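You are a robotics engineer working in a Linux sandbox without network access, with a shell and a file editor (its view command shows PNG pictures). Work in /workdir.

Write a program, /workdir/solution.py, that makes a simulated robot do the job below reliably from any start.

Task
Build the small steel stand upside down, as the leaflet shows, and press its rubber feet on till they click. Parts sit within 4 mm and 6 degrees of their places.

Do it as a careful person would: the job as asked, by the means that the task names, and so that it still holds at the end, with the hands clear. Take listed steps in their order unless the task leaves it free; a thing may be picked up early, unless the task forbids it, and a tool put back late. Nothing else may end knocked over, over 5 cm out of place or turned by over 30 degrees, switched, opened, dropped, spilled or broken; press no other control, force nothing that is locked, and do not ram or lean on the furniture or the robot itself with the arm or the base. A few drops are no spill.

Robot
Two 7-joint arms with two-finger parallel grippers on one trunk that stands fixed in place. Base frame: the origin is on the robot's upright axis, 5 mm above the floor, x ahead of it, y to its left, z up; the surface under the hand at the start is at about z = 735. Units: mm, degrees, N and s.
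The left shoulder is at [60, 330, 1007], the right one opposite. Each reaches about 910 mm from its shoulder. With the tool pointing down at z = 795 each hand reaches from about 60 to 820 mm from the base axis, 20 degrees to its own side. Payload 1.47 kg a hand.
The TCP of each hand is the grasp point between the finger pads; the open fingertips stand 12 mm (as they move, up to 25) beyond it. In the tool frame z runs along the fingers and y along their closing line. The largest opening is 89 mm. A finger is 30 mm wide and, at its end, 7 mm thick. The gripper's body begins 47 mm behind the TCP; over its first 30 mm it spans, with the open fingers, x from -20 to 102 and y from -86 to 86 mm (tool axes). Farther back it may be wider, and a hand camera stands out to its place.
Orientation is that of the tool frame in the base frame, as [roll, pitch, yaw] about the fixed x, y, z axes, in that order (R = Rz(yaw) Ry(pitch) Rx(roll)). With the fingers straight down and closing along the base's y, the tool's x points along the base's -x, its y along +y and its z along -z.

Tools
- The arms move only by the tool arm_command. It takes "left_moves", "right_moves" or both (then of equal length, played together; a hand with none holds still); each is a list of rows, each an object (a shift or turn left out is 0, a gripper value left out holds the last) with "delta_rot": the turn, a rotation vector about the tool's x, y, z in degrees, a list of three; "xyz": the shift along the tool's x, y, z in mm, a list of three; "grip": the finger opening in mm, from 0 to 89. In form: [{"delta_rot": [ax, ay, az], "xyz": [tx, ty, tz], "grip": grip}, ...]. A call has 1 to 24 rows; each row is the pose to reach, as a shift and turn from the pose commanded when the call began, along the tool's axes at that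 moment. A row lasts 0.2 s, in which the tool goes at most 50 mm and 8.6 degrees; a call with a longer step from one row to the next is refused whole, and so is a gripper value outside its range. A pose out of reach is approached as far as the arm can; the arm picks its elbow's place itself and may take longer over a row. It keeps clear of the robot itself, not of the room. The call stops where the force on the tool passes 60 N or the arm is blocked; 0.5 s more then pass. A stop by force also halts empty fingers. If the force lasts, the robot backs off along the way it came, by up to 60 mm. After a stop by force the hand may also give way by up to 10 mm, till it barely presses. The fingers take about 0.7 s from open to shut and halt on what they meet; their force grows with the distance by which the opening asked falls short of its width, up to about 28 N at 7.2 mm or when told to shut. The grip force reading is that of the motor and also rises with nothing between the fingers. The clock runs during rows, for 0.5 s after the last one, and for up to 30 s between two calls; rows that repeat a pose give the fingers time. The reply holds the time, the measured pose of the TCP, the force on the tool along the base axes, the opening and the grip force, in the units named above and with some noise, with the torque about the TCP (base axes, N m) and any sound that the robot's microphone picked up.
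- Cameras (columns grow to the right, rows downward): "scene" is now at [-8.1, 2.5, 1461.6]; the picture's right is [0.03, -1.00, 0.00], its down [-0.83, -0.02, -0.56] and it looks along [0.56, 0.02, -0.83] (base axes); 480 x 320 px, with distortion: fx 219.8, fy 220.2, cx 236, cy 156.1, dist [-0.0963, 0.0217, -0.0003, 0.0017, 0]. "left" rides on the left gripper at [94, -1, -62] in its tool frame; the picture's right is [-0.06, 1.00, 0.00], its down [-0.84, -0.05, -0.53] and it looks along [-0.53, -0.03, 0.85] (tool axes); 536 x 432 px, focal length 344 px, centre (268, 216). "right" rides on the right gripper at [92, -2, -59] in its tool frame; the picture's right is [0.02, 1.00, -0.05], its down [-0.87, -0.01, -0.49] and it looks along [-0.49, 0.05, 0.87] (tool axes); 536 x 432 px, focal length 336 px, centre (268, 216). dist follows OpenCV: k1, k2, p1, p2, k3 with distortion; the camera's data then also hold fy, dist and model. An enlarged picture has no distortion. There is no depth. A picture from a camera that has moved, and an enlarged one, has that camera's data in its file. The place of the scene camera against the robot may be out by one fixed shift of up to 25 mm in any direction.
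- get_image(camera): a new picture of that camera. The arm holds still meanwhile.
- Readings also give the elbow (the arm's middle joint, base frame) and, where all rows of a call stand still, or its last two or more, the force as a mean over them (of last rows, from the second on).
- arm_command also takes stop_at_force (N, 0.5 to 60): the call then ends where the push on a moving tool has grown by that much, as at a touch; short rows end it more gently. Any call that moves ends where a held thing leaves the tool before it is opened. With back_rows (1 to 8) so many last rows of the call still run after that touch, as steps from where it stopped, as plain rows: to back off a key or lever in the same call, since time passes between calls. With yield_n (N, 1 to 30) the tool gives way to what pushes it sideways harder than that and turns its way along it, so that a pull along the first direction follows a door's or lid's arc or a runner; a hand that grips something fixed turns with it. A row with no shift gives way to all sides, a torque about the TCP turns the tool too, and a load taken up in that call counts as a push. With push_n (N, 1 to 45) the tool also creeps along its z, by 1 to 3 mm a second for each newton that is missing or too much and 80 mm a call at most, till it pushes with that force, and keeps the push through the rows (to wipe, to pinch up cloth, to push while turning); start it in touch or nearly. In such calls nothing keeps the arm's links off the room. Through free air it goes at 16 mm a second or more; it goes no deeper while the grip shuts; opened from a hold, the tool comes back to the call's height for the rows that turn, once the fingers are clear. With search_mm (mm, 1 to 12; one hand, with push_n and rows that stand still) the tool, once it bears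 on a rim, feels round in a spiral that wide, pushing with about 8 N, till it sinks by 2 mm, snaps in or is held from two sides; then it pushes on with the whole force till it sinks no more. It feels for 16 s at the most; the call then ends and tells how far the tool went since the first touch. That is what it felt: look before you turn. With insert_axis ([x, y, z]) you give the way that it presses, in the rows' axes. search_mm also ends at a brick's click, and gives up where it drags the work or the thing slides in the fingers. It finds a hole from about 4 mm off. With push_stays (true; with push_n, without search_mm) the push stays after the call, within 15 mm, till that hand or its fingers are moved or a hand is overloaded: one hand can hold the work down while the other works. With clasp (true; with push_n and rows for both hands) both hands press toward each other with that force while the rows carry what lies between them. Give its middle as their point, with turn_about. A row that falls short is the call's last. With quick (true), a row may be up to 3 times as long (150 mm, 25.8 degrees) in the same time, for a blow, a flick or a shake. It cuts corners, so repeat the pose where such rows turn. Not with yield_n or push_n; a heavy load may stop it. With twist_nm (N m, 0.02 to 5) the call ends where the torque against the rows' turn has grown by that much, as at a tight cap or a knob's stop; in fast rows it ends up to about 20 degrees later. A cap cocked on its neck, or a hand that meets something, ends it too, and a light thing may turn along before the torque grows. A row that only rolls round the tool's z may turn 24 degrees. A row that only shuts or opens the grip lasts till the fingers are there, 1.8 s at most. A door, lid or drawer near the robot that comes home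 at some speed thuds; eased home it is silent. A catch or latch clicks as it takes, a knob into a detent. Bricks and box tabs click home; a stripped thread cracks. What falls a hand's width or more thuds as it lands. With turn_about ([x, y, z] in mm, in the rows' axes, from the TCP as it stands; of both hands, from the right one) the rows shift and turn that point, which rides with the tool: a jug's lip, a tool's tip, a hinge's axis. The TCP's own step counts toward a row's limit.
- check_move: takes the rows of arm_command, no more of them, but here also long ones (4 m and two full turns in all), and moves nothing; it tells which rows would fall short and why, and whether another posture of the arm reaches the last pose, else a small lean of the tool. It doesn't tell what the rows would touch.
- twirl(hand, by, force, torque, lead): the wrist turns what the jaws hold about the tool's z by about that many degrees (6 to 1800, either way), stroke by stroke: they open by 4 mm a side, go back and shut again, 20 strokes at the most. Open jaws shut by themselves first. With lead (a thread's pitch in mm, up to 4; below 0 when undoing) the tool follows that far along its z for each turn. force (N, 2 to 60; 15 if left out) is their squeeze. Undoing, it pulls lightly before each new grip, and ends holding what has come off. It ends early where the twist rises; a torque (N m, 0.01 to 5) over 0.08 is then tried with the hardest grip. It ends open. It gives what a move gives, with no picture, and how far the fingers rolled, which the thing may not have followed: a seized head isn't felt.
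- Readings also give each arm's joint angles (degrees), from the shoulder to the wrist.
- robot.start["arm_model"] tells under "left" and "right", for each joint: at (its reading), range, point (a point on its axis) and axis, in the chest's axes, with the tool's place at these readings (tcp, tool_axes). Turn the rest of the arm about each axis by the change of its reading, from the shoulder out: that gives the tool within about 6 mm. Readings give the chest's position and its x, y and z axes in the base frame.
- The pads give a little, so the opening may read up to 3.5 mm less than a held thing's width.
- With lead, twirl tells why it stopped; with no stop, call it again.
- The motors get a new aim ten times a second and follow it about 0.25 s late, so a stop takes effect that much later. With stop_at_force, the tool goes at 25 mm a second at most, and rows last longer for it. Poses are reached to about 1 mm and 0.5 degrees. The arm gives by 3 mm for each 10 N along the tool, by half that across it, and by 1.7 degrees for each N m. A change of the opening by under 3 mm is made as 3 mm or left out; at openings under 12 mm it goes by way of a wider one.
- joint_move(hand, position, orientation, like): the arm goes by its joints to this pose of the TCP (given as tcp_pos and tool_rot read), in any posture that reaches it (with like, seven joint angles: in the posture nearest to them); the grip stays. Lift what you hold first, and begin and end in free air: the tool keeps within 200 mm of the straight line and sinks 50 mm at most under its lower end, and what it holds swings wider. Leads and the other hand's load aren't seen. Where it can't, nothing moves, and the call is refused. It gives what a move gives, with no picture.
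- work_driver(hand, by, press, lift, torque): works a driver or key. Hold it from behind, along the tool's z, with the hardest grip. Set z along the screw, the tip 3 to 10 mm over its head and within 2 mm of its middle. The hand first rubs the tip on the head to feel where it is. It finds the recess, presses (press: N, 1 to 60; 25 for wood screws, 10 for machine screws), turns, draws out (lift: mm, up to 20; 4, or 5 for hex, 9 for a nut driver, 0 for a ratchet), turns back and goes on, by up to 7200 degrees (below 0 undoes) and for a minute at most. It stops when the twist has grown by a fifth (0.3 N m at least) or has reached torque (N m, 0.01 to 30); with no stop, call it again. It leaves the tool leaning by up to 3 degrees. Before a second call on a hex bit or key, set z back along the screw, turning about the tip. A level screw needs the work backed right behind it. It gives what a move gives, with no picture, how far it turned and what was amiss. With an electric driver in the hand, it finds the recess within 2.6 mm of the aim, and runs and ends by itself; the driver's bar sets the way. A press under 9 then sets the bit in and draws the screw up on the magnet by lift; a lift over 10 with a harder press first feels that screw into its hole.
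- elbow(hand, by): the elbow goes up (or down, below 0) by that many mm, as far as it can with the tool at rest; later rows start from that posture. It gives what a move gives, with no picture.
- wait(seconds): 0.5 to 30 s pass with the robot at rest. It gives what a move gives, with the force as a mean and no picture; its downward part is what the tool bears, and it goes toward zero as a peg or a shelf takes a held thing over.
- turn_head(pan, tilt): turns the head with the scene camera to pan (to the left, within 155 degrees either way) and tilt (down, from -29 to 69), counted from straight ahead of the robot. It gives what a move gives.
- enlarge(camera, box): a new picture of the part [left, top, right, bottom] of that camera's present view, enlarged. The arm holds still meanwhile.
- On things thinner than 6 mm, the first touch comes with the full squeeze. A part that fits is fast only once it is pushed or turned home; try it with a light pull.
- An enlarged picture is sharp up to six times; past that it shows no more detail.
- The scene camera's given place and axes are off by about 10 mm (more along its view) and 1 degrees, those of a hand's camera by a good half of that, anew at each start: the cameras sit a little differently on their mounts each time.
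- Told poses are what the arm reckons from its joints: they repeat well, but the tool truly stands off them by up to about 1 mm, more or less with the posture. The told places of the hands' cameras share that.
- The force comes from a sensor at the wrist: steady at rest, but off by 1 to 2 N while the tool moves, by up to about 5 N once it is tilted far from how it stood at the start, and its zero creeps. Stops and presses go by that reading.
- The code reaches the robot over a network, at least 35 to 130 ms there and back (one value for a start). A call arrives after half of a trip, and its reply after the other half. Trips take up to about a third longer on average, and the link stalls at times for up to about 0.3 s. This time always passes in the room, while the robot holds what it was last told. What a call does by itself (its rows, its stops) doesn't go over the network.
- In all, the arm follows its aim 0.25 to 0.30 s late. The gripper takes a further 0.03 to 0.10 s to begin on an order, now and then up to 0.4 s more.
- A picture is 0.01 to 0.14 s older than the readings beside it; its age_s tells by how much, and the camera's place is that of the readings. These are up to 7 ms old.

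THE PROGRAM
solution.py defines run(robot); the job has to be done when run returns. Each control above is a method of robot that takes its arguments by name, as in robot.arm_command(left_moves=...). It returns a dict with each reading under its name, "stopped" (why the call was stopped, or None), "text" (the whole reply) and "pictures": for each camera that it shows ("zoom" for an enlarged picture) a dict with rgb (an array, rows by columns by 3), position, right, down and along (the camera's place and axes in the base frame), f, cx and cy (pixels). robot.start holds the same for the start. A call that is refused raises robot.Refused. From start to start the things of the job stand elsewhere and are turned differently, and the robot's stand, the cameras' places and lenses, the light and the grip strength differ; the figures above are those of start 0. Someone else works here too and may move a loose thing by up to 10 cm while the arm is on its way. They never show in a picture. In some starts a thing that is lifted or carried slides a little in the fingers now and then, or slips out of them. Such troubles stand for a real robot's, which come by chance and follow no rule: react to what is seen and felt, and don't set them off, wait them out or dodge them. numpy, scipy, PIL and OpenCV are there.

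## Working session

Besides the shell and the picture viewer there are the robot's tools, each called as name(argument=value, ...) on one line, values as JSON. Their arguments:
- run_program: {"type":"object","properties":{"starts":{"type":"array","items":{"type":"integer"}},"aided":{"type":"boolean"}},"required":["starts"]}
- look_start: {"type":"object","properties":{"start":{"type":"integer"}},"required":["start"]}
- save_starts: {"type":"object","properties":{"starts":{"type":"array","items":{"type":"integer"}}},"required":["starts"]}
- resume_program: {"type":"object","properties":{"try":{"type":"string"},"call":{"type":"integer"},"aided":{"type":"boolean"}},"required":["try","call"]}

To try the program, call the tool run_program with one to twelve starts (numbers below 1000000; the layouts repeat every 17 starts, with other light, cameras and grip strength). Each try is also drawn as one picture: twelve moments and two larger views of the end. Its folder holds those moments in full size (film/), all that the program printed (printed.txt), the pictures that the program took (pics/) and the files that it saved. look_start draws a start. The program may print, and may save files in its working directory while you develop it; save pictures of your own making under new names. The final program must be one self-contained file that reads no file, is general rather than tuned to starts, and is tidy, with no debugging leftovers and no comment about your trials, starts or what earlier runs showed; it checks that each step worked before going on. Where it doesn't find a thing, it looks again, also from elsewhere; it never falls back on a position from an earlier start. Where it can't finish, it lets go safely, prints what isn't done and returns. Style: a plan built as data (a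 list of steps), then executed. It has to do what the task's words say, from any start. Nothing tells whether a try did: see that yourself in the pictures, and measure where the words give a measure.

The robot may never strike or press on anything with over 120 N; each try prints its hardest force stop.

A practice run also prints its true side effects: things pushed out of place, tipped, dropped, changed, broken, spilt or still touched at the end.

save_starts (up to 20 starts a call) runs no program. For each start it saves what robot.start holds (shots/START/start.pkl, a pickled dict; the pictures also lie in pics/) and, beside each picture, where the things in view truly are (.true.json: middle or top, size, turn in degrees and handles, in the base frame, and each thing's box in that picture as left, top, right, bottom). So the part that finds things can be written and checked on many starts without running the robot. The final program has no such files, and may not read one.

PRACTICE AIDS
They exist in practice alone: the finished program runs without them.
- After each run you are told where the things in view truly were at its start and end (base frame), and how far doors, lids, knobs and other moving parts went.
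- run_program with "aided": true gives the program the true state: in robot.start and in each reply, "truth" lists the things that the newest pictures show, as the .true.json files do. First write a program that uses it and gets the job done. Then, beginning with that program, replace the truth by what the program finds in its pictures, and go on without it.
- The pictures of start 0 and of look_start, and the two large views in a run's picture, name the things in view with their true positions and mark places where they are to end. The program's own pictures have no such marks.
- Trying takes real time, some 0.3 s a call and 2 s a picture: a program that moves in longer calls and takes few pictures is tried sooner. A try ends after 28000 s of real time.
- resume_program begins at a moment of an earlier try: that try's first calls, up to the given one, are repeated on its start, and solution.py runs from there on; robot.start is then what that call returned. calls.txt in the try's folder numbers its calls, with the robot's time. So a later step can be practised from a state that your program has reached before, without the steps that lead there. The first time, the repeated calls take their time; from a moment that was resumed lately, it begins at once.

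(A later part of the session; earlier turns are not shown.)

View /workdir/runs/027_start92/film.png

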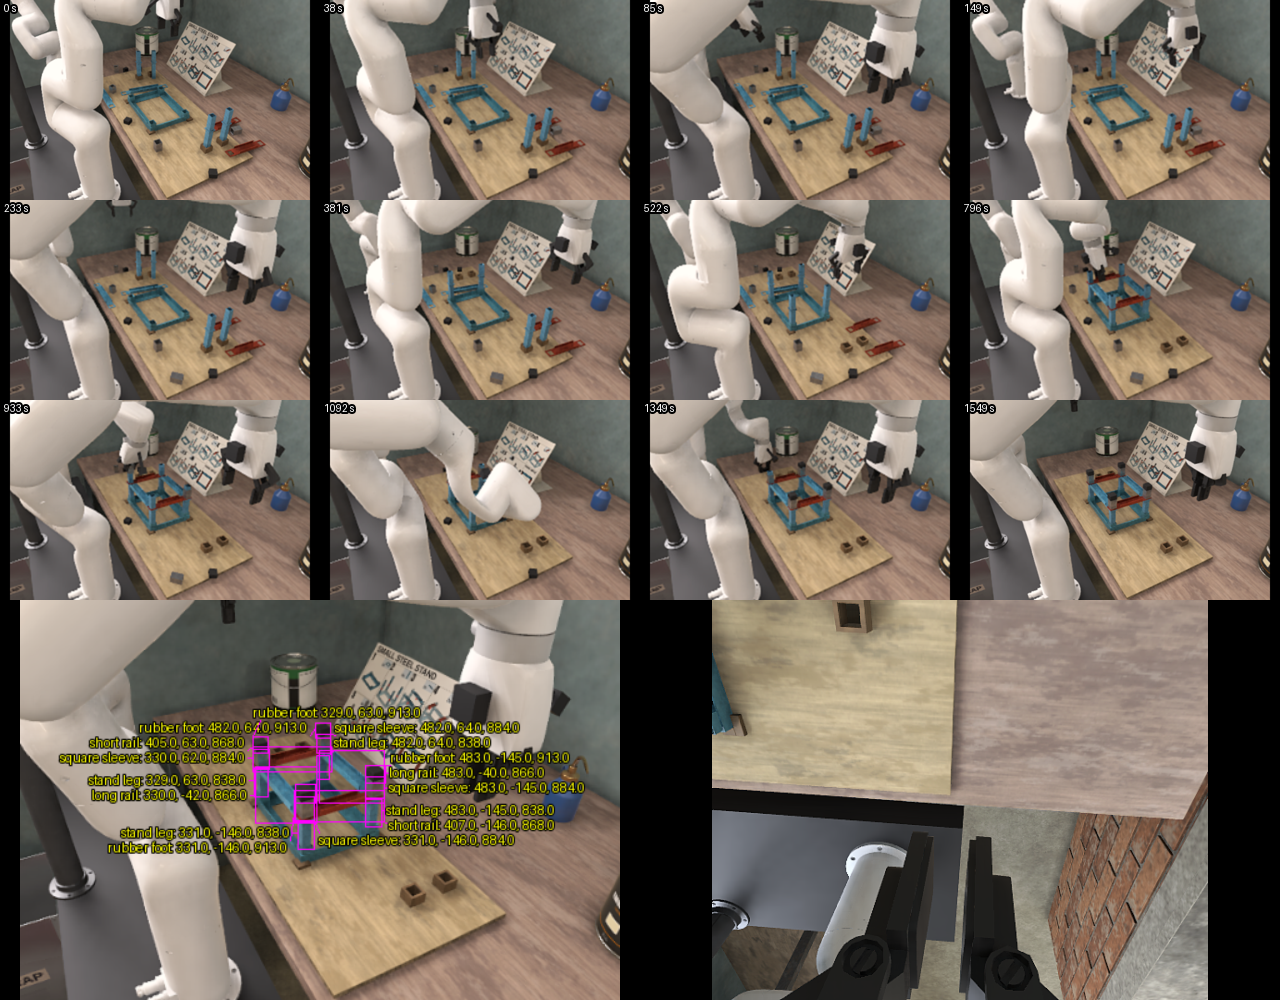

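run_program(starts=[97,99,100,101,85,94])

```text
start 97: the program ran to its end; ended at 1329 s after 876 calls; force stops 0; side effects: none; picture: runs/028_start97/film.png
truly, at the start (base frame, mm): stand leg middle [575.0, 271.0, 830.0], turned 93.0 degrees; square sleeve middle [357.0, 305.0, 769.0], turned -177.0 degrees; stand leg middle [604.0, -328.0, 830.0], turned 93.0 degrees; square sleeve middle [389.0, -296.0, 769.0], turned -138.0 degrees; stand leg middle [680.0, -325.0, 830.0], turned 93.0 degrees; square sleeve middle [725.0, -261.0, 769.0], turned 94.0 degrees; stand leg middle [623.0, 278.0, 830.0], turned -79.0 degrees; square sleeve middle [387.0, 362.0, 769.0], turned -135.0 degrees; long rail middle [545.0, 145.0, 756.0], turned -173.0 degrees; long rail middle [542.0, 209.0, 756.0], turned 180.0 degrees; short rail middle [613.0, -216.0, 756.0], turned 7.0 degrees; short rail middle [598.0, -470.0, 751.0], turned -162.0 degrees; rubber foot middle [483.0, 305.0, 759.0], turned 100.0 degrees; rubber foot middle [488.0, -336.0, 759.0], turned -151.0 degrees; rubber foot middle [470.0, -225.0, 759.0], turned 8.0 degrees; rubber foot middle [615.0, 340.0, 759.0], turned -82.0 degrees
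truly, at the end (base frame, mm): stand leg middle [459.0, 72.0, 833.0], turned 3.0 degrees; square sleeve middle [459.0, 72.0, 880.0], turned 93.0 degrees; square sleeve middle [470.0, -141.0, 880.0], turned -87.0 degrees; square sleeve middle [626.0, -133.0, 880.0], turned 3.0 degrees; square sleeve middle [616.0, 79.0, 880.0], turned 2.0 degrees; long rail middle [465.0, -34.0, 861.0], turned 93.0 degrees; long rail middle [621.0, -27.0, 861.0], turned -87.0 degrees; short rail middle [537.0, 76.0, 864.0], turned 2.0 degrees; short rail middle [549.0, -137.0, 864.0], turned -177.0 degrees; rubber foot middle [459.0, 72.0, 910.0], turned 3.0 degrees; rubber foot middle [626.0, -133.0, 910.0], turned -87.0 degrees; rubber foot middle [470.0, -141.0, 910.0], turned 93.0 degrees; rubber foot middle [615.0, 79.0, 910.0], turned -177.0 degrees; oil can middle [474.0, 576.0, 830.0], turned -136.0 degrees
The stand is built and its feet are pressed on.

start 99: the program ran to its end; ended at 9443 s after 4767 calls; force stops 0; side effects: none; picture: runs/028_start99/film.png
truly, at the start (base frame, mm): stand leg middle [650.0, 242.0, 838.0], turned 85.0 degrees; square sleeve middle [748.0, 296.0, 773.0], turned -125.0 degrees; stand leg middle [592.0, -383.0, 838.0], turned -94.0 degrees; square sleeve middle [376.0, -328.0, 773.0], turned 154.0 degrees; stand leg middle [671.0, -391.0, 838.0], turned 85.0 degrees; square sleeve middle [696.0, -240.0, 773.0], turned 10.0 degrees; stand leg middle [729.0, 234.0, 838.0], turned 85.0 degrees; square sleeve middle [407.0, 176.0, 773.0], turned 116.0 degrees; long rail middle [600.0, 110.0, 760.0], turned -180.0 degrees; long rail middle [611.0, 178.0, 760.0], turned -7.0 degrees; short rail middle [650.0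, -298.0, 760.0], turned -176.0 degrees; short rail middle [422.0, -102.0, 760.0], turned 86.0 degrees; rubber foot middle [722.0, 54.0, 763.0], turned -15.0 degrees; rubber foot middle [404.0, -431.0, 763.0], turned 178.0 degrees; rubber foot middle [579.0, -481.0, 763.0], turned 134.0 degrees; rubber foot middle [561.0, 236.0, 763.0], turned -147.0 degrees
truly, at the end (base frame, mm): stand leg middle [500.0, 53.0, 841.0], turned -5.0 degrees; square sleeve middle [563.0, 276.0, 773.0], turned 85.0 degrees; stand leg middle [480.0, -170.0, 841.0], turned -95.0 degrees; square sleeve middle [630.0, -294.0, 773.0], turned 84.0 degrees; stand leg middle [643.0, -185.0, 841.0], turned 85.0 degrees; square sleeve middle [419.0, -395.0, 773.0], turned 85.0 degrees; stand leg middle [663.0, 37.0, 841.0], turned 84.0 degrees; square sleeve middle [462.0, 265.0, 773.0], turned -50.0 degrees; long rail middle [432.0, -53.0, 760.0], turned 84.0 degrees; long rail middle [653.0, -74.0, 870.0], turned 85.0 degrees; short rail middle [590.0, 113.0, 760.0], turned 174.0 degrees; short rail middle [655.0, 167.0, 760.0], turned 175.0 degrees; rubber foot middle [722.0, 53.0, 763.0], turned -15.0 degrees; rubber foot middle [467.0, -319.0, 763.0], turned 174.0 degrees; rubber foot middle [498.0, -401.0, 763.0], turned -95.0 degrees; rubber foot middle [516.0, 200.0, 763.0], turned 175.0 degrees
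fit foot 1: the sleeve slipped out of the fingers
fit foot 4: there is no way to grasp the foot
fit foot 4: the sleeve was no longer there
fit foot 4: there is no way to grasp the foot
fit foot 4: the sleeve slipped out of the fingers
fit foot 4: there is no way to grasp the foot
fit foot 4: the long rail slipped out of the fingers
fit foot 4: the sleeve slipped out of the fingers
fit foot 4: the sleeve slipped out of the fingers
fit foot 4: the sleeve slipped out of the fingers
fit foot 4: the sleeve slipped out of the fingers
fit foot 4: the foot slipped out of the fingers
fit foot 4: there is no way to grasp the foot
Not done: fit foot 4; press foot 1 till it clicks; press foot 2 till it clicks; press foot 3 till it clicks; press foot 4 till it

start 100: the program ran to its end; ended at 1506 s after 937 calls; force stops 0; side effects: none; picture: runs/028_start100/film.png
truly, at the start (base frame, mm): stand leg middle [620.0, 281.0, 831.0], turned 90.0 degrees; square sleeve middle [683.0, 429.0, 753.0], turned -179.0 degrees; stand leg middle [623.0, -303.0, 831.0], turned 90.0 degrees; square sleeve middle [582.0, -451.0, 760.0], turned -80.0 degrees; stand leg middle [698.0, -303.0, 831.0], turned 89.0 degrees; square sleeve middle [500.0, -295.0, 771.0], turned -73.0 degrees; stand leg middle [694.0, 281.0, 831.0], turned 90.0 degrees; square sleeve middle [453.0, 72.0, 771.0], turned 179.0 degrees; long rail middle [585.0, 150.0, 759.0], turned -178.0 degrees; long rail middle [582.0, 230.0, 759.0], turned 173.0 degrees; short rail middle [579.0, -175.0, 759.0], turned -170.0 degrees; short rail middle [732.0, -145.0, 759.0], turned -77.0 degrees; rubber foot middle [734.0, 75.0, 762.0], turned 116.0 degrees; rubber foot middle [394.0, -150.0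, 759.0], turned 62.0 degrees; rubber foot middle [434.0, -112.0, 762.0], turned 84.0 degrees; rubber foot middle [398.0, 252.0, 762.0], turned 152.0 degrees
truly, at the end (base frame, mm): stand leg middle [499.0, 92.0, 834.0], turned 0.0 degrees; square sleeve middle [651.0, 93.0, 880.0], turned 180.0 degrees; stand leg middle [500.0, -116.0, 834.0], turned 91.0 degrees; square sleeve middle [652.0, -115.0, 880.0], turned 90.0 degrees; square sleeve middle [501.0, -116.0, 880.0], turned -89.0 degrees; square sleeve middle [499.0, 92.0, 880.0], turned -90.0 degrees; long rail middle [651.0, -11.0, 862.0], turned 91.0 degrees; long rail middle [500.0, -11.0, 862.0], turned 90.0 degrees; short rail middle [576.0, -115.0, 865.0], turned -180.0 degrees; short rail middle [575.0, 93.0, 865.0], turned -180.0 degrees; rubber foot middle [651.0, 93.0, 909.0], turned -90.0 degrees; rubber foot middle [500.0, -116.0, 909.0], turned 90.0 degrees; rubber foot middle [652.0, -115.0, 909.0], turned -180.0 degrees; rubber foot middle [499.0, 92.0, 909.0], turned 90.0 degrees; tumbler middle [615.0, 593.0, 787.0], turned 161.0 degrees
The stand is built and its feet are pressed on.

start 101: the program ran to its end; ended at 1326 s after 853 calls; force stops 0; side effects: none; picture: runs/028_start101/film.png
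truly, at the start (base frame, mm): stand leg middle [587.0, 230.0, 829.0], turned 84.0 degrees; square sleeve middle [598.0, 335.0, 766.0], turned -49.0 degrees; stand leg middle [526.0, -377.0, 829.0], turned 84.0 degrees; square sleeve middle [343.0, -302.0, 766.0], turned 174.0 degrees; stand leg middle [603.0, -385.0, 829.0], turned 84.0 degrees; square sleeve middle [399.0, -426.0, 766.0], turned -151.0 degrees; stand leg middle [664.0, 223.0, 829.0], turned 84.0 degrees; square sleeve middle [696.0, 265.0, 766.0], turned -29.0 degrees; long rail middle [533.0, 115.0, 753.0], turned 177.0 degrees; long rail middle [540.0, 189.0, 753.0], turned 168.0 degrees; short rail middle [495.0, -232.0, 753.0], turned 179.0 degrees; short rail middle [466.0, -296.0, 753.0], turned 179.0 degrees; rubber foot middle [488.0, 274.0, 756.0], turned -44.0 degrees; rubber foot middle [360.0, -221.0, 756.0], turned -114.0 degrees; rubber foot middle [398.0, -497.0, 745.0], turned 103.0 degrees; rubber foot middle [393.0, 22.0, 756.0], turned -79.0 degrees
truly, at the end (base frame, mm): square sleeve middle [440.0, 47.0, 880.0], turned -6.0 degrees; square sleeve middle [577.0, -184.0, 880.0], turned -96.0 degrees; stand leg middle [598.0, 31.0, 832.0], turned -5.0 degrees; square sleeve middle [599.0, 32.0, 880.0], turned -95.0 degrees; long rail middle [588.0, -76.0, 861.0], turned -95.0 degrees; long rail middle [430.0, -60.0, 861.0], turned 84.0 degrees; short rail middle [519.0, 40.0, 864.0], turned 175.0 degrees; short rail middle [497.0, -176.0, 864.0], turned 175.0 degrees; rubber foot middle [598.0, 31.0, 910.0], turned -95.0 degrees; rubber foot middle [419.0, -168.0, 910.0], turned 85.0 degrees; rubber foot middle [577.0, -184.0, 910.0], turned -96.0 degrees; rubber foot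 middle [440.0, 47.0, 910.0], turned 174.0 degrees; oil can middle [618.0, -708.0, 828.0], turned -176.0 degrees
The stand is built and its feet are pressed on.

start 85: the program ran to its end; ended at 1571 s after 1045 calls; force stops 0; side effects: none; picture: runs/028_start85/film.png
truly, at the start (base frame, mm): stand leg middle [476.0, 253.0, 827.0], turned 97.0 degrees; square sleeve middle [620.0, 58.0, 766.0], turned 97.0 degrees; stand leg middle [544.0, -341.0, 827.0], turned 97.0 degrees; square sleeve middle [636.0, -199.0, 766.0], turned -162.0 degrees; stand leg middle [620.0, -332.0, 827.0], turned 97.0 degrees; square sleeve middle [360.0, -294.0, 766.0], turned 81.0 degrees; stand leg middle [551.0, 261.0, 827.0], turned 97.0 degrees; square sleeve middle [267.0, 248.0, 766.0], turned -166.0 degrees; long rail middle [429.0, 119.0, 753.0], turned 14.0 degrees; long rail middle [441.0, 178.0, 753.0], turned -165.0 degrees; short rail middle [504.0, -247.0, 753.0], turned 32.0 degrees; short rail middle [301.0, -140.0, 753.0], turned -84.0 degrees; rubber foot middle [431.0, 309.0, 756.0], turned 108.0 degrees; rubber foot middle [367.0, 278.0, 756.0], turned -152.0 degrees; stand frame middle [463.0, -50.0, 765.0], turned -83.0 degrees; stand kit board middle [463.0, -50.0, 753.0], turned -83.0 degrees
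truly, at the end (base frame, mm): square sleeve middle [529.0, 65.0, 877.0], turned -173.0 degrees; stand leg middle [398.0, -164.0, 830.0], turned 97.0 degrees; square sleeve middle [553.0, -145.0, 877.0], turned -83.0 degrees; square sleeve middle [399.0, -164.0, 877.0], turned -173.0 degrees; long rail middle [386.0, -58.0, 858.0], turned 97.0 degrees; long rail middle [540.0, -40.0, 858.0], turned -84.0 degrees; short rail middle [476.0, -155.0, 861.0], turned 7.0 degrees; short rail middle [451.0, 56.0, 861.0], turned 7.0 degrees; rubber foot middle [529.0, 65.0, 907.0], turned 6.0 degrees; rubber foot middle [398.0, -164.0, 907.0], turned -173.0 degrees; rubber foot middle [553.0, -146.0, 907.0], turned 7.0 degrees; rubber foot middle [374.0, 47.0, 907.0], turned 97.0 degrees
fit long rail 2: the fingers did not close on the long rail
fit long rail 2: a part was not where it had been
fit short rail 1: the short rail slipped out of the fingers
fit short rail 1: the short rail slipped out of the fingers
fit sleeve 4: the sleeve slipped out of the fingers
The stand is built and its feet are pressed on.

start 94: the program ran to its end; ended at 1738 s after 1134 calls; force stops 0; side effects: none; picture: runs/028_start94/film.png
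truly, at the start (base frame, mm): stand leg middle [667.0, 253.0, 839.0], turned 86.0 degrees; square sleeve middle [602.0, 409.0, 768.0], turned -74.0 degrees; stand leg middle [629.0, -338.0, 839.0], turned 86.0 degrees; square sleeve middle [719.0, -395.0, 779.0], turned 130.0 degrees; stand leg middle [704.0, -342.0, 839.0], turned 86.0 degrees; square sleeve middle [611.0, -420.0, 779.0], turned 137.0 degrees; stand leg middle [742.0, 248.0, 839.0], turned 86.0 degrees; square sleeve middle [723.0, 330.0, 779.0], turned -92.0 degrees; long rail middle [612.0, 134.0, 766.0], turned 176.0 degrees; long rail middle [627.0, 198.0, 766.0], turned -179.0 degrees; short rail middle [473.0, -483.0, 762.0], turned -89.0 degrees; short rail middle [735.0, -73.0, 766.0], turned -88.0 degrees; rubber foot middle [579.0, 290.0, 769.0], turned -161.0 degrees; rubber foot middle [422.0, -52.0, 769.0], turned 36.0 degrees; rubber foot middle [414.0, -238.0, 769.0], turned -128.0 degrees; rubber foot middle [674.0, 327.0, 769.0], turned 138.0 degrees
truly, at the end (base frame, mm): stand leg middle [685.0, 61.0, 842.0], turned 87.0 degrees; square sleeve middle [684.0, 61.0, 889.0], turned -93.0 degrees; long rail middle [525.0, -35.0, 870.0], turned 87.0 degrees; long rail middle [678.0, -44.0, 870.0], turned 87.0 degrees; short rail middle [594.0, -144.0, 873.0], turned 176.0 degrees; short rail middle [607.0, 67.0, 873.0], turned -4.0 degrees; rubber foot middle [531.0, 71.0, 918.0], turned 177.0 degrees; rubber foot middle [518.0, -139.0, 918.0], turned -93.0 degrees; rubber foot middle [672.0, -149.0, 918.0], turned 176.0 degrees; rubber foot middle [685.0, 61.0, 918.0], turned 87.0 degrees
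fit long rail 1: the long rail would not go on
fit long rail 1: a part was not where it had been
fit short rail 2: the right arm fell short of its aim
The stand is built and its feet are pressed on.
```

```bash
cd /workdir && cat src/e_plan.py && cat dev/t18.py && cat dev/brief.sh dev/ctx.sh
```

```text
# ---------------------------------------------------------------------------- choosing grasps

APPROACH = 45.0
TOO_AWKWARD = 9.0
ALMOST_LYING, ALMOST_FLAT = turn(y=105), turn(x=68)
Grasp = namedtuple("Grasp", "cost pose width rolls")
Stance = namedtuple("Stance", "cost likeness tool opening")
Carry = namedtuple("Carry", "cost hand grasp pick place", defaults=(np.inf, None, None, None, None))


@functools.lru_cache(None)
def hand_solids(opening):
    return Solids([(hand_boxes(opening), np.eye(4))])


@functools.lru_cache(None)
def grasps(kind, shape):
    """Poses of the tool in a part's axes, best first. The pads' middle is PAD beyond the TCP.

    A rail is best held where the camera sees one of its holes, a leg so that it sees the lower end.
    A rail can also be pinched by one flange; the tool may then come in rolled, as the flange turns
    to lie flat between the pads. A part that lies on its side can be taken across its height.
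    """
    top, width, options = shape.size[2], 2 * shape.boxes[0, 1, 1], []
    own = Solids([(shape.boxes, np.eye(4))])

    def add(cost, spot, width, rolls=(0,), across=0):
        pose = shift(*spot) @ turn(x=90 * across) @ tool_down(0, lean) @ shift(z=-PAD)
        gaps = hand_solids(round(width) + 2).gaps(own, pose)
        pad = np.mgrid[-14:15:2, 0:1, TIP - 29:TIP:2].reshape(3, -1).T + (0, 0.5 - width / 2, 0)
        if gaps.min() > 0 and gaps[8:].min() > 6 and (across or shape.holds(apply(pose, pad)).sum() >= 25):
            options.append(Grasp(cost + min(abs(lean), 90) / 120, pose, width, rolls))

    for lean in range(-30, 41, 10) if "rail" in kind else range(-165, 181, 15):
        hang = (TIP - PAD) * abs(np.cos(np.radians(lean))) + 15 * abs(np.sin(np.radians(lean)))
        if "rail" in kind:
            for aside, cost in (0, 0), (-20, 0.5), (20, 0.8), (-40, 1.0), (-55, 1.4):
                x, cost = max(10, shape.size[0] / 2 - 100) + aside, cost + (lean / 25) ** 2
                add(cost, (x, 0, hang + 2), width)
                add(cost + 0.7, (x, 0, hang + 5), width)
                for s in SIGNS:
                    add(cost + 2, (x, s * (width / 2 - 1.2), hang + 4), 2.4, (0, 15 * s, 30 * s))
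        elif kind == "leg":
            for (z, cost), x in itertools.product(((top - 22, 0), (0.45 * top, 1.5), (22, 1.5)), (0, -6, 6, -12, 12)):
                add(cost + abs(x) / 25 + 2.0 * (30 < abs(lean) <= 90), (x, 0, z), width)
        elif kind == "foot" or abs(lean) <= 90:
            deep = top - 10 if kind == "sleeve" else hang + 3.5 if abs(lean) <= 90 else top - hang - 3.5
            for x, z in itertools.product((0, -9, 9, -15, 15), (0, -7, 3)):
                add((abs(x) + abs(z)) / 25 + 0.6 * (abs(x) > 9), (x, 0, deep + z * np.sign(91 - abs(lean))), width)
        if kind != "leg" and abs(lean) <= 30:
            for x, s in itertools.product((0, -9, 9), SIGNS if "rail" in kind else (1,)):
                add(2 + abs(x) / 25, (x, -s * (hang - 1), top / 2), top, across=s)
    return sorted(options, key=first)


class Room:
    """The space that the hands have among the given bodies, coming straight from above."""

    def __init__(self, bench, bodies, hands):
        self.bench, self.hands = bench, hands
        pillars = [(boxes - [[0, 0, 200 * (pose[2, 2] > 0.999)], [0, 0, 0]], pose) for boxes, pose in bodies]
        robot = [(np.array([block(70, 70, -300, 0)]), shift(*hand.shoulder)) for hand in hands]
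        self.bodies, self.things = Solids(bodies), Solids(pillars + robot)
        table = np.array([block(2000, 2000, -100, bench.board[0, 0, 2])])
        self.ground = Solids([(bench.board, bench.frame), (table, bench.frame)])

    def touches(self, tool, opening):
        return hand_solids(opening).gaps(self.things, tool).min() < -2

    def blocks(self, part, offsets):
        """Whether the part would run into something at any of these shifts."""
        solid = Solids([part.body])
        least = min(solid.gaps(self.bodies).min(), 0) - 2.5
        return any(solid.gaps(self.bodies, shift(*offset)).min() < least for offset in offsets)

    def way_up(self, part, hand):
        """The steps that lift a gripped part clear and, where it lies under a collar or a rail, draw it aside."""
        lift = UP * (35 if part.pose[2, 3] < self.bench.level + 60 else 75)
        solid, best = Solids([part.body]), (-np.inf, [lift])
        for reach, yaw in [(0, 0), *itertools.product((10, 20, 35, 50, 70), range(0, 360, 30))]:
            aside = apply(turn(z=yaw), (reach, 0, 0))
            way = [lift + share * aside for share in (0.25, 0.5, 0.75, 1) if reach]
            if best[0] < 3 - reach / 100 and not self.blocks(part, way):
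                gap = min(solid.gaps(self.things, shift(*(lift + aside))).min(), 3)
                if not any(self.touches(shift(*offset) @ hand.pose, round(hand.opening)) for offset in way):
                    best = max(best, (max(gap, -1) - reach / 100, [lift, aside] if reach else [lift]), key=first)
        return best[1]

    def crowding(self, tool, opening):
        """About 0 where the hand has plenty of room, infinite where it would touch something.

        Reaching out past the board also counts, as other things stand there.
        """
        solids = hand_solids(opening)
        finger = np.arange(len(solids.half)) < 4
        if (solids.gaps(self.ground, tool) < np.where(finger, 1.0, 8.0)).any():
            return np.inf
        gaps = np.minimum(*(solids.gaps(self.things, tool @ shift(z=-back)) for back in (0, APPROACH)))
        tight = np.clip(np.where(finger, (7 - gaps) / 6, (18 - gaps) / 14), 0, None).max()
        points = apply(tool, corners(hand_boxes(opening)))
        height = points[..., 2] - self.bench.level
        overhang = np.minimum(self.bench.past_board(points) - height / 4, 2 * (TALLEST + 15 - height)).max()
        return 1.5 * tight ** 2 + (max(overhang, 0) / 70) ** 2 if tight < 1 else np.inf

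    def stances(self, part, pose, grasp, rolls, spares, lift=0):
        """For each hand, the best way to meet the part at this pose by this grasp, with reach left for a lift."""
        best = {hand: Stance(np.inf, None, None, None) for hand in self.hands}
        openings = sorted({max(round(grasp.width) + spare, 14) for spare in spares})
        for likeness, roll in itertools.product(part.likenesses, rolls):
            held = grasp.pose @ shift(z=TIP) @ turn(x=-roll) @ shift(z=-TIP)
            tool = pose @ likeness @ held
            odd = abs(roll) / 60 + 1.5 * (tool[2, 0] < -0.6) if tool[2, 2] < 0.05 else np.inf
            strains = {hand: hand.strain(shift(z=lift) @ tool) + odd for hand in self.hands if np.isfinite(odd)}
            strains = {hand: strain for hand, strain in strains.items() if strain < best[hand].cost}
            for opening in openings if strains else ():
                crowding = self.crowding(tool, opening) + (openings[-1] - opening) / 25
                for hand, strain in strains.items():
                    if strain + crowding < best[hand].cost:
                        best[hand] = Stance(strain + crowding, likeness, held, opening)
        return best

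    def carry(self, part, start, end):
        """The best hand and grasp for taking a part from one pose to another; its cost may be infinite."""
        best, lift = Carry(), {"foot": 0, "leg": 20}.get(part.kind, 45)
        buried = start is part.pose and self.blocks(part, np.outer((8, 16, 24, 32), UP))
        for grasp in () if buried else grasps(part.kind, part.shape):
            if grasp.cost > best.cost:
                break
            if min((end @ likeness @ grasp.pose)[2, 2] for likeness in part.likenesses) > 0.05:
                continue
            picks = self.stances(part, start, grasp, grasp.rolls, (20, 13, 8))
            if grasp.cost + min(pick.cost for pick in picks.values()) >= best.cost:
                continue
            for hand, place in self.stances(part, end, grasp, (0,), (14, 8), lift).items():
                failures = sum(tried.hand is hand and angle(tried.grasp.pose[:3, 2], grasp.pose[:3, 2]) < 5
                               for tried in part.tried)
                cost = grasp.cost + picks[hand].cost + place.cost + 0.7 * failures
                if cost < min(best.cost, TOO_AWKWARD):
                    best = Carry(cost, hand, grasp, picks[hand], place)
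        return best

    def free_spots(self, part, stances):
        """Poses on the board, each well apart from its like, where the part would lie in the clear; nearest first."""
        bench, orientations, spots = self.bench, [], []
        for stance, yaw in itertools.product(stances, range(0, 360, 45)):
            if not any(np.allclose(turn(z=yaw) @ stance @ likeness, other)
                       for likeness in part.likenesses for other in orientations):
                orientations.append(turn(z=yaw) @ stance)
        solid = Solids([(part.shape.hull, np.eye(4))])
        for orientation in orientations:
            half, free = abs(orientation[:3, :3]) @ part.shape.size / 2, []
            for x, y in itertools.product(range(-360, 361, 20), range(-140, 101, 20)):
                on_board = (np.abs([x, y]) + half[:2] + 12 < bench.board[0, 1, :2]).all()
                aside = (np.abs([x, y]) - half[:2] - SPAN * bench.scale).max()
                pose = bench.frame @ shift(x, y, half[2]) @ orientation @ shift(*-part.shape.middle)
                if on_board and aside > 35 and (gap := solid.gaps(self.things, pose, 50.0)[0]) > 14:
                    free.append((norm(pose[:3, 3] - part.middle) / 15 - gap - min(aside, 130) / 3, pose))
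            while free:
                spots.append(min(free, key=first))
                free = [spot for spot in free if norm(spot[1] - spots[-1][1]) > 110]
        return [pose for _, pose in sorted(spots, key=first)]

    def way_out(self, part, onward=lambda spot: 0):
        """The best way to a free spot, given what it costs to go on from there: the cost, the carry and the spot."""
        best, stances = (np.inf, Carry(), None), stances_of(part.kind)[:1 if part.upright else 2]
        if part.kind == "foot" and part.pose[2, 2] < -0.8:
            stances = [ALMOST_LYING]
        elif "rail" in part.kind and abs(part.pose[2, 1]) > 0.8:
            stances = [ALMOST_FLAT]
        for tried, spot in enumerate(self.free_spots(part, stances)):
            if best[0] < 1 + tried / 2:
                break
            further = onward(spot)
            if further < best[0]:
                carry = self.carry(part, part.pose, spot)
                best = min(best, (carry.cost + further, carry, spot), key=first)
        return best

    def detour(self, part, end, later):
        """The best way out from where the part can go on to its end, in the room that there is later."""
        return self.way_out(part, lambda spot: later.carry(part, spot, end).cost)
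from findshow import *
class Rb: pass
r=Rb();r.start=pickle.load(open('../shots/17/start.pkl','rb'));H=[Hand(r,'left'),Hand(r,'right')]
def sc(c): return f"{c.cost:.1f} {c.hand.side[0]} w{c.grasp.width:.0f} l{heading([-c.grasp.pose[2,2],c.grasp.pose[0,2]]):.0f} {(c.grasp.pose@shift(z=PAD))[:3,3].round()}" if c and c.hand else 'NONE'
def case(run_,n):
    D=loadrun('../runs/'+run_);B=Bench(D['F'],D['s']);f=D['fits'][n]
    for h in H: h.ceiling,h.beyond_board=B.ceiling,B.beyond_board
    return B,Part(f['kind'],B.shapes[f['kind']],f['out'][0]),Room(B,f['bodies'][:-1],H)
if __name__=='__main__':
    B,p,R=case('024_start73',171);print({k:len(grasps(k,B.shapes[k])) for k in SEATS})
    t=time.time();S=B.seat('foot',1);d=R.detour(p,S,R);print(sc(R.carry(p,p.pose,S)),d[0],sc(d[1]),time.time()-t)
    for n in 82,85:
        B,p,R=case('024_start72',n);c=R.carry(p,p.pose,B.seat('long rail',0));print(sc(c))
        if c.hand: c.hand.pose=p.pose@c.pick.likeness@c.pick.tool;c.hand.opening=32;t=time.time();print(R.way_up(p,c.hand),time.time()-t)
    B,p,R=case('024_start72',93)
    for s in 90,-90:
        p.pose=B.frame@shift(-230,-60,16)@turn(z=70)@turn(x=s)@shift(*-p.shape.middle);t=time.time();d=R.way_out(p);print('side',d[0],sc(d[1]),R.detour(p,B.seat('long rail',0),R)[0],time.time()-t)
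    D=loadrun('../runs/023_start60')
    for n,f in enumerate(D['fits']):
        if f.get('tag')=='pick' and f['kind']!='leg':
            B,p,R=case('023_start60',n);print(p.kind,p.middle.round(),[sc(R.carry(p,p.pose,B.seat(p.kind,k))) for k in range(2)])
#!/bin/sh
# brief.sh run pattern before after [nth] : trace without arm readings
f=/tmp/brief.txt; grep -v -E '^    (pic|[lr] )|^> (feel|line_up|find_mouths|thread|recover|inspect|find |fit|insert|way_up)|^< trouble|^< feel False' runs/$1/trace.txt | sed -E 's/ +/ /g; s/\(real [0-9]+\)//' > $f
n=$(grep -n -E "$2" $f | sed -n "${5:-1}p" | cut -d: -f1); a=$((n-$3)); [ $a -lt 1 ] && a=1
sed -n "$a,$((n+$4))p" $f | cut -c1-${W:-150}
#!/bin/sh
# ctx.sh run pattern before [nth] [after]
f=runs/$1/trace.txt; n=$(grep -n -E "$2" $f | sed -n "${4:-1}p" | cut -d: -f1)
sed -n "$((n-$3)),$((n+${5:-0}))p" $f | grep -v -E '^    pic|^> (feel|line_up|find_mouths|thread)|^< trouble' | sed -E 's/ t=[0-9.]+//; s/ q \[[^]]*\]//; s/ +/ /g; s/\(real [0-9]+\)//' | cut -c1-${W:-170}
```

```bash
cd /workdir && grep -n -E "^(>|<|!!)" runs/028_start99/trace.txt | grep -v -E "feel|line_up|thread|find_mouths|way_up" | cut -c1-200 | head -60
```

```text
1:> __init__  (real 0)
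6:< __init__ None
7:> find_frame  (real 0)
68:< find_frame [571.3 -66.3 753. ] z[0. 0. 1.] yaw -95.5 s 0.9951 [ 2.21 -4.02  1.95][-0.1   0.3   0.56] [ 0.6  -3.99  2.36][-0.04 -0.29  0.38]
102:> find ('leg', 6) (real 99)
103:< find leg plain_fits [ 592. -383.  837.]t0 [650. 241. 837.]t0 [ 672. -390.  837.]t0 [730. 233. 837.]t0
104:> find ('long rail', 7) (real 109)
105:< find long rail plain_fits [600. 111. 760.]t0 [611. 177. 759.]t0
106:> find ('short rail', 8) (real 111)
107:< find short rail plain_fits [ 422. -102.  759.]t1 [ 650. -298.  759.]t0
108:> find ('foot', 9) (real 113)
109:< find foot plain_fits [ 405. -431.  762.]t0 [561. 236. 761.]t0 [ 580. -481.  762.]t1 [722.  53. 763.]t1
110:> find ('sleeve', 10) (real 121)
111:< find sleeve plain_fits [ 696. -239.  774.]t0 [407. 176. 773.]t0 [ 377. -328.  774.]t0 [748. 295. 772.]t1
112:> make_room  (real 139)
113:> fit ('leg', 1) (real 149)
114:> inspect leg [ 592.5  -383.11  837.13] (real 149)
127:< inspect [ 592.27 -382.84  837.93] [ 592.3 -382.8  753.3] z[0. 0. 1.] yaw -4.2
128:> pick leg cost 0.0 right w20 lean 0 [  0.   0. 160.] open 40/34 (real 182)
144:> insert leg 3 (real 197)
178:< insert leg 3 off [ 0.64  0.38 -0.15] tilt 0.1
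179:> fit ('leg', 2) (real 240)
180:> inspect leg [ 672.06 -390.37  836.87] (real 240)
196:< inspect [ 671.56 -389.96  838.12] [ 671.6 -390.   753.5] z[0. 0. 1.] yaw -5.2
197:> pick leg cost 0.1 right w20 lean 0 [  0.   0. 160.] open 40/34 (real 260)
213:> insert leg 1 (real 275)
247:< insert leg 1 off [ 0.5   1.01 -0.09] tilt 0.1
248:> fit ('leg', 3) (real 323)
249:> inspect leg [650.47 241.25 836.61] (real 323)
263:< inspect [650.1  241.55 837.62] [650.1 241.6 753. ] z[-0. -0.  1.] yaw -5.8
264:> pick leg cost 0.0 left w20 lean 0 [  0.   0. 160.] open 40/34 (real 343)
280:> insert leg 2 (real 359)
317:< insert leg 2 off [-0.2  -0.23 -0.4 ] tilt 0.2
318:> fit ('leg', 4) (real 404)
319:> inspect leg [729.9  233.46 836.72] (real 404)
336:< inspect [729.29 233.94 837.61] [729.3 233.9 753. ] z[0. 0. 1.] yaw -5.8
337:> pick leg cost 0.2 left w20 lean 15 [ -3.   0. 160.] open 40/34 (real 426)
353:> insert leg 0 (real 442)
393:< insert leg 0 off [ 0.07  0.32 -0.35] tilt 0.2
394:> make_room  (real 501)
395:> fit ('long rail', 1) (real 509)
396:> inspect long rail [599.79 110.9  759.64] (real 509)
410:< inspect [600.14 109.93 759.24] [600.1 109.9 752.4] z[-0.  0.  1.] yaw -0.3
419:> pick long rail cost 1.0 left w32 lean 10 [ 5.  0. 29.] open 52/46 (real 544)
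435:> insert long rail 1 (real 560)
490:< insert long rail 1 off [-0.11 -0.28 -3.  ] tilt 1.3
491:> fit ('long rail', 2) (real 622)
492:> inspect long rail [611.23 177.36 759.46] (real 622)
507:< inspect [611.01 177.12 759.33] [611.  177.1 752.5] z[-0. -0.  1.] yaw -7.3
519:> pick long rail cost 2.8 right w32 lean 20 [ 3.  0. 31.] open 52/46 (real 661)
535:> insert long rail 0 (real 677)
584:< insert long rail 0 off [-0.28  1.02 -0.78] tilt 0.6
585:> fit ('short rail', 1) (real 723)
586:> inspect short rail [ 422.4  -101.53  759.26] (real 724)
602:< inspect [ 421.91 -101.52  759.32] [ 421.9 -101.5  752.5] z[ 0. -0.  1.] yaw -94.3
603:> pick short rail cost 3.3 left w2 lean 0 [ 10. -15.  29.] open 15/16 (real 746)
620:> set_down [572.3 154.6 753. ] z[0. 0. 1.] yaw -5.5 (real 770)
633:> inspect short rail [573.06 153.8  758.49] (real 796)
647:< inspect [573.44 153.66 758.9 ] [573.4 153.7 752. ] z[-0.  0.  1.] yaw -5.2
657:> pick short rail cost 0.0 left w32 lean 0 [10.  0. 27.] open 52/46 (real 822)
```

```bash
cd /workdir && cat src/c_bench.py && cat dev/t21.py && head -30 dev/findshow.py
```

```text
# ---------------------------------------------------------------------------- the bench

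TALLEST = 265.0
FLAT = [4, 4, 2, 0.7, 0.7, 5]
LOOSE = [4, 4, 3, 6, 6, 6]


class Part:
    """One part of the kit; its likenesses are the turns that leave it looking the same."""

    def __init__(self, kind, shape, pose):
        self.kind, self.shape, self.pose = kind, shape, pose
        self.seat, self.clicked, self.tried = None, False, []
        turns = [turn(z=yaw) for yaw in range(0, 360, 180 if "rail" in kind else 90)]
        self.likenesses = turns + [shape.flip @ each for each in turns if kind == "sleeve"]

    @property
    def middle(self):
        return apply(self.pose, self.shape.middle)

    @property
    def body(self):
        return self.shape.boxes, self.pose

    @property
    def hull(self):
        return self.shape.hull, self.pose

    @property
    def holes(self):
        """The points of its underside that go over a leg or, of a leg, into a socket."""
        reach = (self.shape.size[0] - self.shape.size[1]) / 2
        return np.array([(x, 0, 0) for x in ((reach, -reach) if reach else (0,))])

    @property
    def upright(self):
        return angle(self.pose[:3, 2], UP) < 4

    @property
    def can_bear(self):
        """Whether a fallen part may come to lie on this one."""
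        return self.seat is not None or self.shape.radius > 50

    def outline(self, margin):
        return apply(self.pose, corners(self.shape.hull + [[-margin], [margin]]))


def colour_share(part, views, covered=None):
    """How much of the part's outline has its colour in the views, leaving out the pixels that are covered."""
    covered = covered or [view.silhouette([view.fingers]) for view in views]
    masks = [view.silhouette([part.body]) & ~mask for view, mask in zip(views, covered)]
    likeness = np.concatenate([view.colours[COLOUR[part.kind]][mask] for view, mask in zip(views, masks)])
    return likeness.sum() / (len(likeness) + 100)


class Bench:
    """What is known of the board, the frame on it and the parts."""

    CELL = 3.0

    def __init__(self, frame, scale):
        self.frame, self.scale, self.level = frame, scale, frame[2, 3]
        self.shapes = {kind: Shape(np.array(boxes) * scale, 2.5 if kind in ("sleeve", "foot") else 4.0)
                       for kind, boxes in KIT.items()}
        self.leg_end = Shape(self.shapes["leg"].boxes, 1.5, above=self.shapes["leg"].size[2] - 12)
        self.board = np.array([BOARD]) * scale
        self.fixtures = [(np.array(boxes) * scale, frame) for boxes in (KIT["frame"], HOLDERS, CHOCKS)]
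        self.parts, self.vacated = [], []
        x, y = np.meshgrid(np.arange(-660, 661, self.CELL), np.arange(-390, 391, self.CELL), indexing="ij")
        self.grid = apply(frame, np.stack([x, y, 0 * x], -1))

    def seat(self, kind, number):
        *place, yaw = SEATS[kind][number]
        return self.frame @ shift(*np.array(place) * self.scale) @ turn(z=yaw)

    def loose(self, kind=None):
        return [part for part in self.parts if part.seat is None and kind in (None, part.kind)]

    def seated(self, kind):
        return {part.seat: part for part in self.parts if part.kind == kind and part.seat is not None}

    def free_seats(self, kind):
        return [number for number in range(len(SEATS[kind])) if number not in self.seated(kind)]

    def missing(self):
        return [kind for kind in COLOUR if sum(part.kind == kind for part in self.parts) < len(SEATS[kind])]

    def forget(self, part):
        self.parts.remove(part)
        self.vacated.append(part.middle)

    def bodies(self, *without):
        return self.fixtures + [part.body for part in self.parts if part not in without]

    def screens(self, *without):
        return self.bodies(*without) + [(self.board - (0, 0, 1.5), self.frame)]

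    def beyond_board(self, points):
        """How far points lie outside the board's ends and outside its sides."""
        return abs(apply(inv(self.frame), points)[..., :2]) - self.board[0, 1, :2]

    def beyond_stand(self, points):
        """How far points lie outside the rectangle of the legs."""
        return (abs(apply(inv(self.frame), points)[..., :2]) - SPAN * self.scale).max(-1)

    def past_board(self, points):
        """How far points reach out over the board's far side or its ends, where other things stand."""
        x, y, _ = apply(inv(self.frame), points).T
        return np.maximum(abs(x) - self.board[0, 1, 0] - 30, y - self.board[0, 1, 1]).T

    def ceiling(self, points):
        """The heights above which nothing is in the way."""
        return self.level + np.interp(self.past_board(points), (-25, 10), (LEG_TOP * self.scale + 45, TALLEST))

    def unlikely(self, points):
        """A handicap for finds that lie far from the board, or in mid-air."""
        afloat = (points[..., 2] > self.level + 50) & (self.beyond_stand(points) > 25)
        return np.clip(self.beyond_board(points).max(-1) - 70, 0, None) / 500 + afloat

    def ground(self, points):
        """The height of the board or the table under the points."""
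        return self.level + self.board[0, 0, 2] * (self.beyond_board(points).max(-1) > -2)

    def relief(self, floor):
        """Like ground, but with the fixtures, the loose parts and the stand up to that floor on it."""
        heights = self.ground(self.grid)
        bearing = [part.body for part in self.parts if part.seat is None or part.outline(0)[..., 2].max() < floor + 15]

        def cells(points):
            index = (points - self.grid[0, 0]) @ self.frame[:3, :2] / self.CELL
            return np.clip(index.round().astype(np.int32), 0, np.array(heights.shape, np.int32) - 1)

        for boxes, pose in self.fixtures + bearing:
            for points in apply(pose, corners(boxes)):
                outline = cv2.convexHull(cells(points)[:, [1, 0]])
                under = cv2.fillConvexPoly(np.zeros(heights.shape, np.uint8), outline, 1)
                heights = np.maximum(heights, under * points[:, 2].max())
        return lambda points: heights[tuple(cells(points).T)].T

    @staticmethod
    def rested(shape, orientation, places, ground):
        """Where the shape's middle comes to lie when it is lowered at each of the places."""
        edge = apply(orientation, shape.points[::3] - shape.middle)
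        height = (ground(places[:, None] + edge) - edge[:, 2]).max(1)
        return np.column_stack([places[:, :2], height])

    def patches(self, kind, views, covered, height):
        """Spots where a part may lie at that height over the board, best first, as (merit, place, yaw, stance).

        Most parts are told by their colour; sleeves mirror the board, and are told by their outline.
        """
        shape, floor, spots = self.shapes[kind], self.grid + height * UP, []
        for stance in stances_of(kind):
            size = abs(stance[:3, :3] @ shape.size)
            plane = floor + UP * max(size[2] / 2 - 4, size[2] - 8 - size[2] / 10)
            total, count = np.zeros(plane.shape[:2]), np.full(plane.shape[:2], 0.3)
            for view, mask in zip(views, covered):
                cue = view.colours[COLOUR[kind]]
                if kind == "sleeve":
                    cue = view.rectangles(size[:2] / view.pixel_size(view.on_plane(view.centre, plane[0, 0, 2])), mask)
                pixels = view.project(plane)
                seen = view.covers(pixels) * sample((~mask).astype(np.float32), pixels)
                total += seen * sample(cue, pixels)
                count += seen
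            cells = int((norm(size[:2]) / 2 + 15) / self.CELL)
            around = np.mgrid[-cells:cells + 1, -cells:cells + 1].transpose(1, 2, 0) * self.CELL
            yaws, merits = np.arange(0, 180, 3 if size[0] > 100 else 30), []
            for yaw in yaws:
                outside = (abs(around @ turn(z=yaw)[:2, :2]) - size[:2] / 2).max(-1)
                inside, beside = outside < 0, (outside > 4) & (outside < 12)
                merits.append(cv2.filter2D((total / count).astype(np.float32), -1,
                                           inside / inside.sum() - 0.8 * beside / beside.sum()))
            merit, best_yaw = np.max(merits, 0), yaws[np.argmax(merits, 0)]
            merit -= self.unlikely(floor).astype(np.float32)
            peaks = (merit > 0.25) & (merit >= cv2.dilate(merit, np.ones((11, 11), np.uint8)))
            spots += [(m, place, yaw + heading(self.frame[:, 0]), stance)
                      for m, place, yaw in zip(merit[peaks], floor[peaks], best_yaw[peaks])]
        return sorted(spots, key=lambda spot: -spot[0])

    def match(self, kind, views, covered, place, yaw, stance):
        """The best fit of a part that rests near a spot, flat or tipped over the board's edge."""
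        shape = self.shapes[kind]
        length, width, _ = abs(stance[:3, :3] @ shape.size)
        yaws = yaw + (np.arange(-3, 4, 1.5) if length > 100 else np.arange(0, 90 if length == width else 180, 9))
        beyond = self.beyond_board(place)
        tilts = [0]
        if abs(beyond.max()) < 0.6 * length:
            tilts += [5, 10, 20, 30] if length > 100 else [20, 38]
        outward = self.frame[:3, beyond.argmax()]
        hinge = np.cross(UP, outward) * np.sign(outward @ (place - self.frame[:3, 3]))
        turns = np.array([turn(*hinge * tilt) @ turn(z=each) @ stance for tilt in tilts for each in yaws])
        places = place + np.mgrid[-12:13:3, -12:13:3, 0:1].reshape(3, -1).T
        flat = len(tilts) == 1 and (kind != "leg" or length == width)
        return self.settle(kind, views, covered, turns, places, self.ground, FLAT if flat else LOOSE)

    def match_propped(self, kind, views, covered, place, yaw, stance):
        """The best fit of a part that lies anyhow near a spot, propped on other things."""
        shape, ground = self.shapes[kind], self.relief(place[2])
        if abs(stance[:3, :3] @ shape.size)[0] > 100:
            yaws, pitches, along = yaw + np.arange(-4, 5, 2), range(-36, 37, 4), 30
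        else:
            yaws, pitches, along = yaw + np.arange(0, 180, 10), range(-40, 41, 20), 15
        places = place + apply(turn(z=yaw), np.mgrid[-along:along + 1:3, -15:16:3, 0:1].reshape(3, -1).T)
        fits = []
        for roll in np.arange(0, 360, 22.5) if "rail" in kind else range(-30, 46, 15):
            turns = [turn(z=each) @ turn(y=pitch) @ turn(x=roll) @ stance for each in yaws for pitch in pitches]
            fits.append(self.settle(kind, views, covered, np.array(turns), places, ground, LOOSE))
        return max(fits, key=second)

    def settle(self, kind, views, covered, turns, places, ground, leeway):
        """Tries a part at rest in each turn at each place; gives the best pose, refined, and its support."""
        shape, place = self.shapes[kind], places.mean(0)
        middles = np.array([self.rested(shape, each, places, ground) for each in turns])
        near = [k for k, view in enumerate(views)
                if view.covers(view.project(place), -shape.radius / view.pixel_size(place))]
        views, covered = [views[k] for k in near], [covered[k] for k in near]
        pose = scan(shape, turns, middles, views, covered, 3.0)
        ways_round = [pose, pose @ shape.flip] if abs(pose[2, 2]) < 0.7 else [pose]
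        return max((refine(shape, each, views, leeway, 3.5, self.screens()) for each in ways_round), key=second)

    def plain_fits(self, kind, views, covered):
        """Parts that may rest on the board or the table, as (merit, pose, support)."""
        for merit, *spot in self.patches(kind, views, covered, 0)[:30]:
            yield merit, *self.match(kind, views, covered, *spot)

    def odd_fits(self, kind, views, covered):
        """Like plain_fits, for parts that are propped on other things."""
        for merit, *spot in self.patches(kind, views, covered, 0)[:8]:
            pose, support = self.match_propped(kind, views, covered, *spot)
            yield merit, *max(self.match(kind, views, covered, *spot), (pose, support - 0.08), key=second)

    def high_fits(self, kind, views, covered):
        """Like plain_fits, for parts that have fallen into a seat or onto the stand."""
        for number in self.free_seats(kind):
            yield 0.4, *refine(self.shapes[kind], self.seat(kind, number), views, LOOSE, 3.5, self.screens())
        for bearer, height in ("long rail", RAIL_TOP), ("leg", LEG_TOP):
            for merit, *spot in self.patches(kind, views, covered, height * self.scale)[:2 * bool(self.seated(bearer))]:
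                yield merit, *self.match_propped(kind, views, covered, *spot)

    def find(self, kind, views, fits):
        """Takes note of the new parts of this kind that the views show; gives the places that remain in doubt."""
        known = [part for part in self.parts if fits == self.plain_fits or part.kind == kind or not part.can_bear]
        covered = [view.silhouette([*self.fixtures, *(part.body for part in known), view.fingers], 2) for view in views]
        finds, doubts = [], []
        for merit, pose, support in fits(kind, views, covered):
            part = Part(kind, self.shapes[kind], pose)
            support -= 0.1 * sum(norm(place - part.middle) < 10 for place in self.vacated[-3:])
            if colour_share(part, views, covered) > 0.55:
                clear = support > (0.33 if fits == self.odd_fits else 0.45) and support + merit > 0.85
                (finds if clear else doubts).append((support + merit / 2, part))
        for _, part in sorted(finds, key=first, reverse=True):
            others = Solids(self.fixtures[:1] + [other.hull for other in known])
            if kind in self.missing() and Solids([part.hull]).gaps(others)[0] > -7:
                self.parts.append(part)
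                known.append(part)
        return [(score, part.middle) for score, part in doubts]

    def review(self, views):
        """Forgets the loose parts that the views show to be gone."""
        for part in self.loose():
            edge, screens = apply(part.pose, part.shape.sketch[0]), self.screens(part)
            showing = [view for view in views if view.sees(edge, screens).mean() > 0.7]
            if showing and refine(part.shape, part.pose, showing, FLAT, 3.5, screens)[1] < 0.25:
                self.forget(part)
from t18 import *
run_=sys.argv[1]
for n in map(int,sys.argv[2:]):
    B,kind,V=setup(run_,n);k=len(B.parts)
    for h in H: h.ceiling,h.beyond_board=B.ceiling,B.beyond_board
    for fits in B.plain_fits,B.odd_fits,B.high_fits:
        t=time.time();d=B.find(kind,V,fits);print(n,fits.__name__,[(p.middle,p.pose[2,:3]) for p in B.parts[k:]],[(round(float(s),2),m.round()) for s,m in d][:3],round(time.time()-t))
        if len(B.parts)>k: break
    for p in B.parts[k:]:
        R=Room(B,B.bodies(p),H);S=B.seat(kind,B.free_seats(kind)[0]);d=R.detour(p,S,R);print(sc(R.carry(p,p.pose,S)),d[0],sc(d[1]))
import sys
exec(open('/workdir/dev/lib.py').read())
def setup(run_,n):
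    D=loadrun('/workdir/runs/'+run_); B=Bench(D['F'],D['s']); f=D['fits'][n]
    for k,p,s in f['parts']:
        q=Part(k,B.shapes[k],p);q.seat=s;B.parts.append(q)
    return B,f['find'],[view(D['log'][i]) for i in f['views']]
def crops(views,point,items,r=110,n=4):
    ims=[]
    for v in sorted(views,key=lambda v:norm(v.project(point)-v.centre))[:n]:
        u=v.project(point);R=r/v.pixel_size(point);s=190/R
        M=np.array([[s,0,190-s*u[0]],[0,s,190-s*u[1]]]);im=cv2.warpAffine(v.rgb,M,(380,380),flags=cv2.INTER_CUBIC)
        for shape,pose in items:
            P=apply(pose,shape.points);P=P[v.sees(P,[(shape.boxes,pose)])]
            for w in v.project(P)@M[:,:2].T+M[:,2]: cv2.circle(im,tuple((w*16).round().astype(int)),10,(255,255,0),-1,cv2.LINE_AA,4)
        ims.append(im)
    while len(ims)<n: ims.append(np.zeros_like(ims[0]))
    return np.hstack(ims)
if __name__=='__main__':
    rows=[]
    for a in sys.argv[1:]:
        run_,n,x,y,z=a.split(','); point=np.array([x,y,z],float)
        B,kind,views=setup(run_,int(n))
        covered=[v.silhouette([*B.bodies(),v.fingers],2) for v in views]; best=(-1,None)
        for i,(merit,*spot) in enumerate(B.patches(kind,views,covered,0)[:8]):
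            d=norm((spot[0]-point)[:2]); s=f"{i} merit {merit:.2f} at {spot[0].round()} yaw {spot[1]:.0f} up {spot[2][2,2]:.0f} d {d:.0f}"
            if d<40:
                for m in B.match,B.match_propped:
                    t=time.time();pose,sup=m(kind,views,covered,*spot);p=Part(kind,B.shapes[kind],pose)
                    s+=f" | sup {sup:.2f} col {colour_share(p,views,covered):.2f} err {norm(p.middle-point):.0f} {time.time()-t:.1f}s"; best=max(best,(sup,pose),key=first)
```

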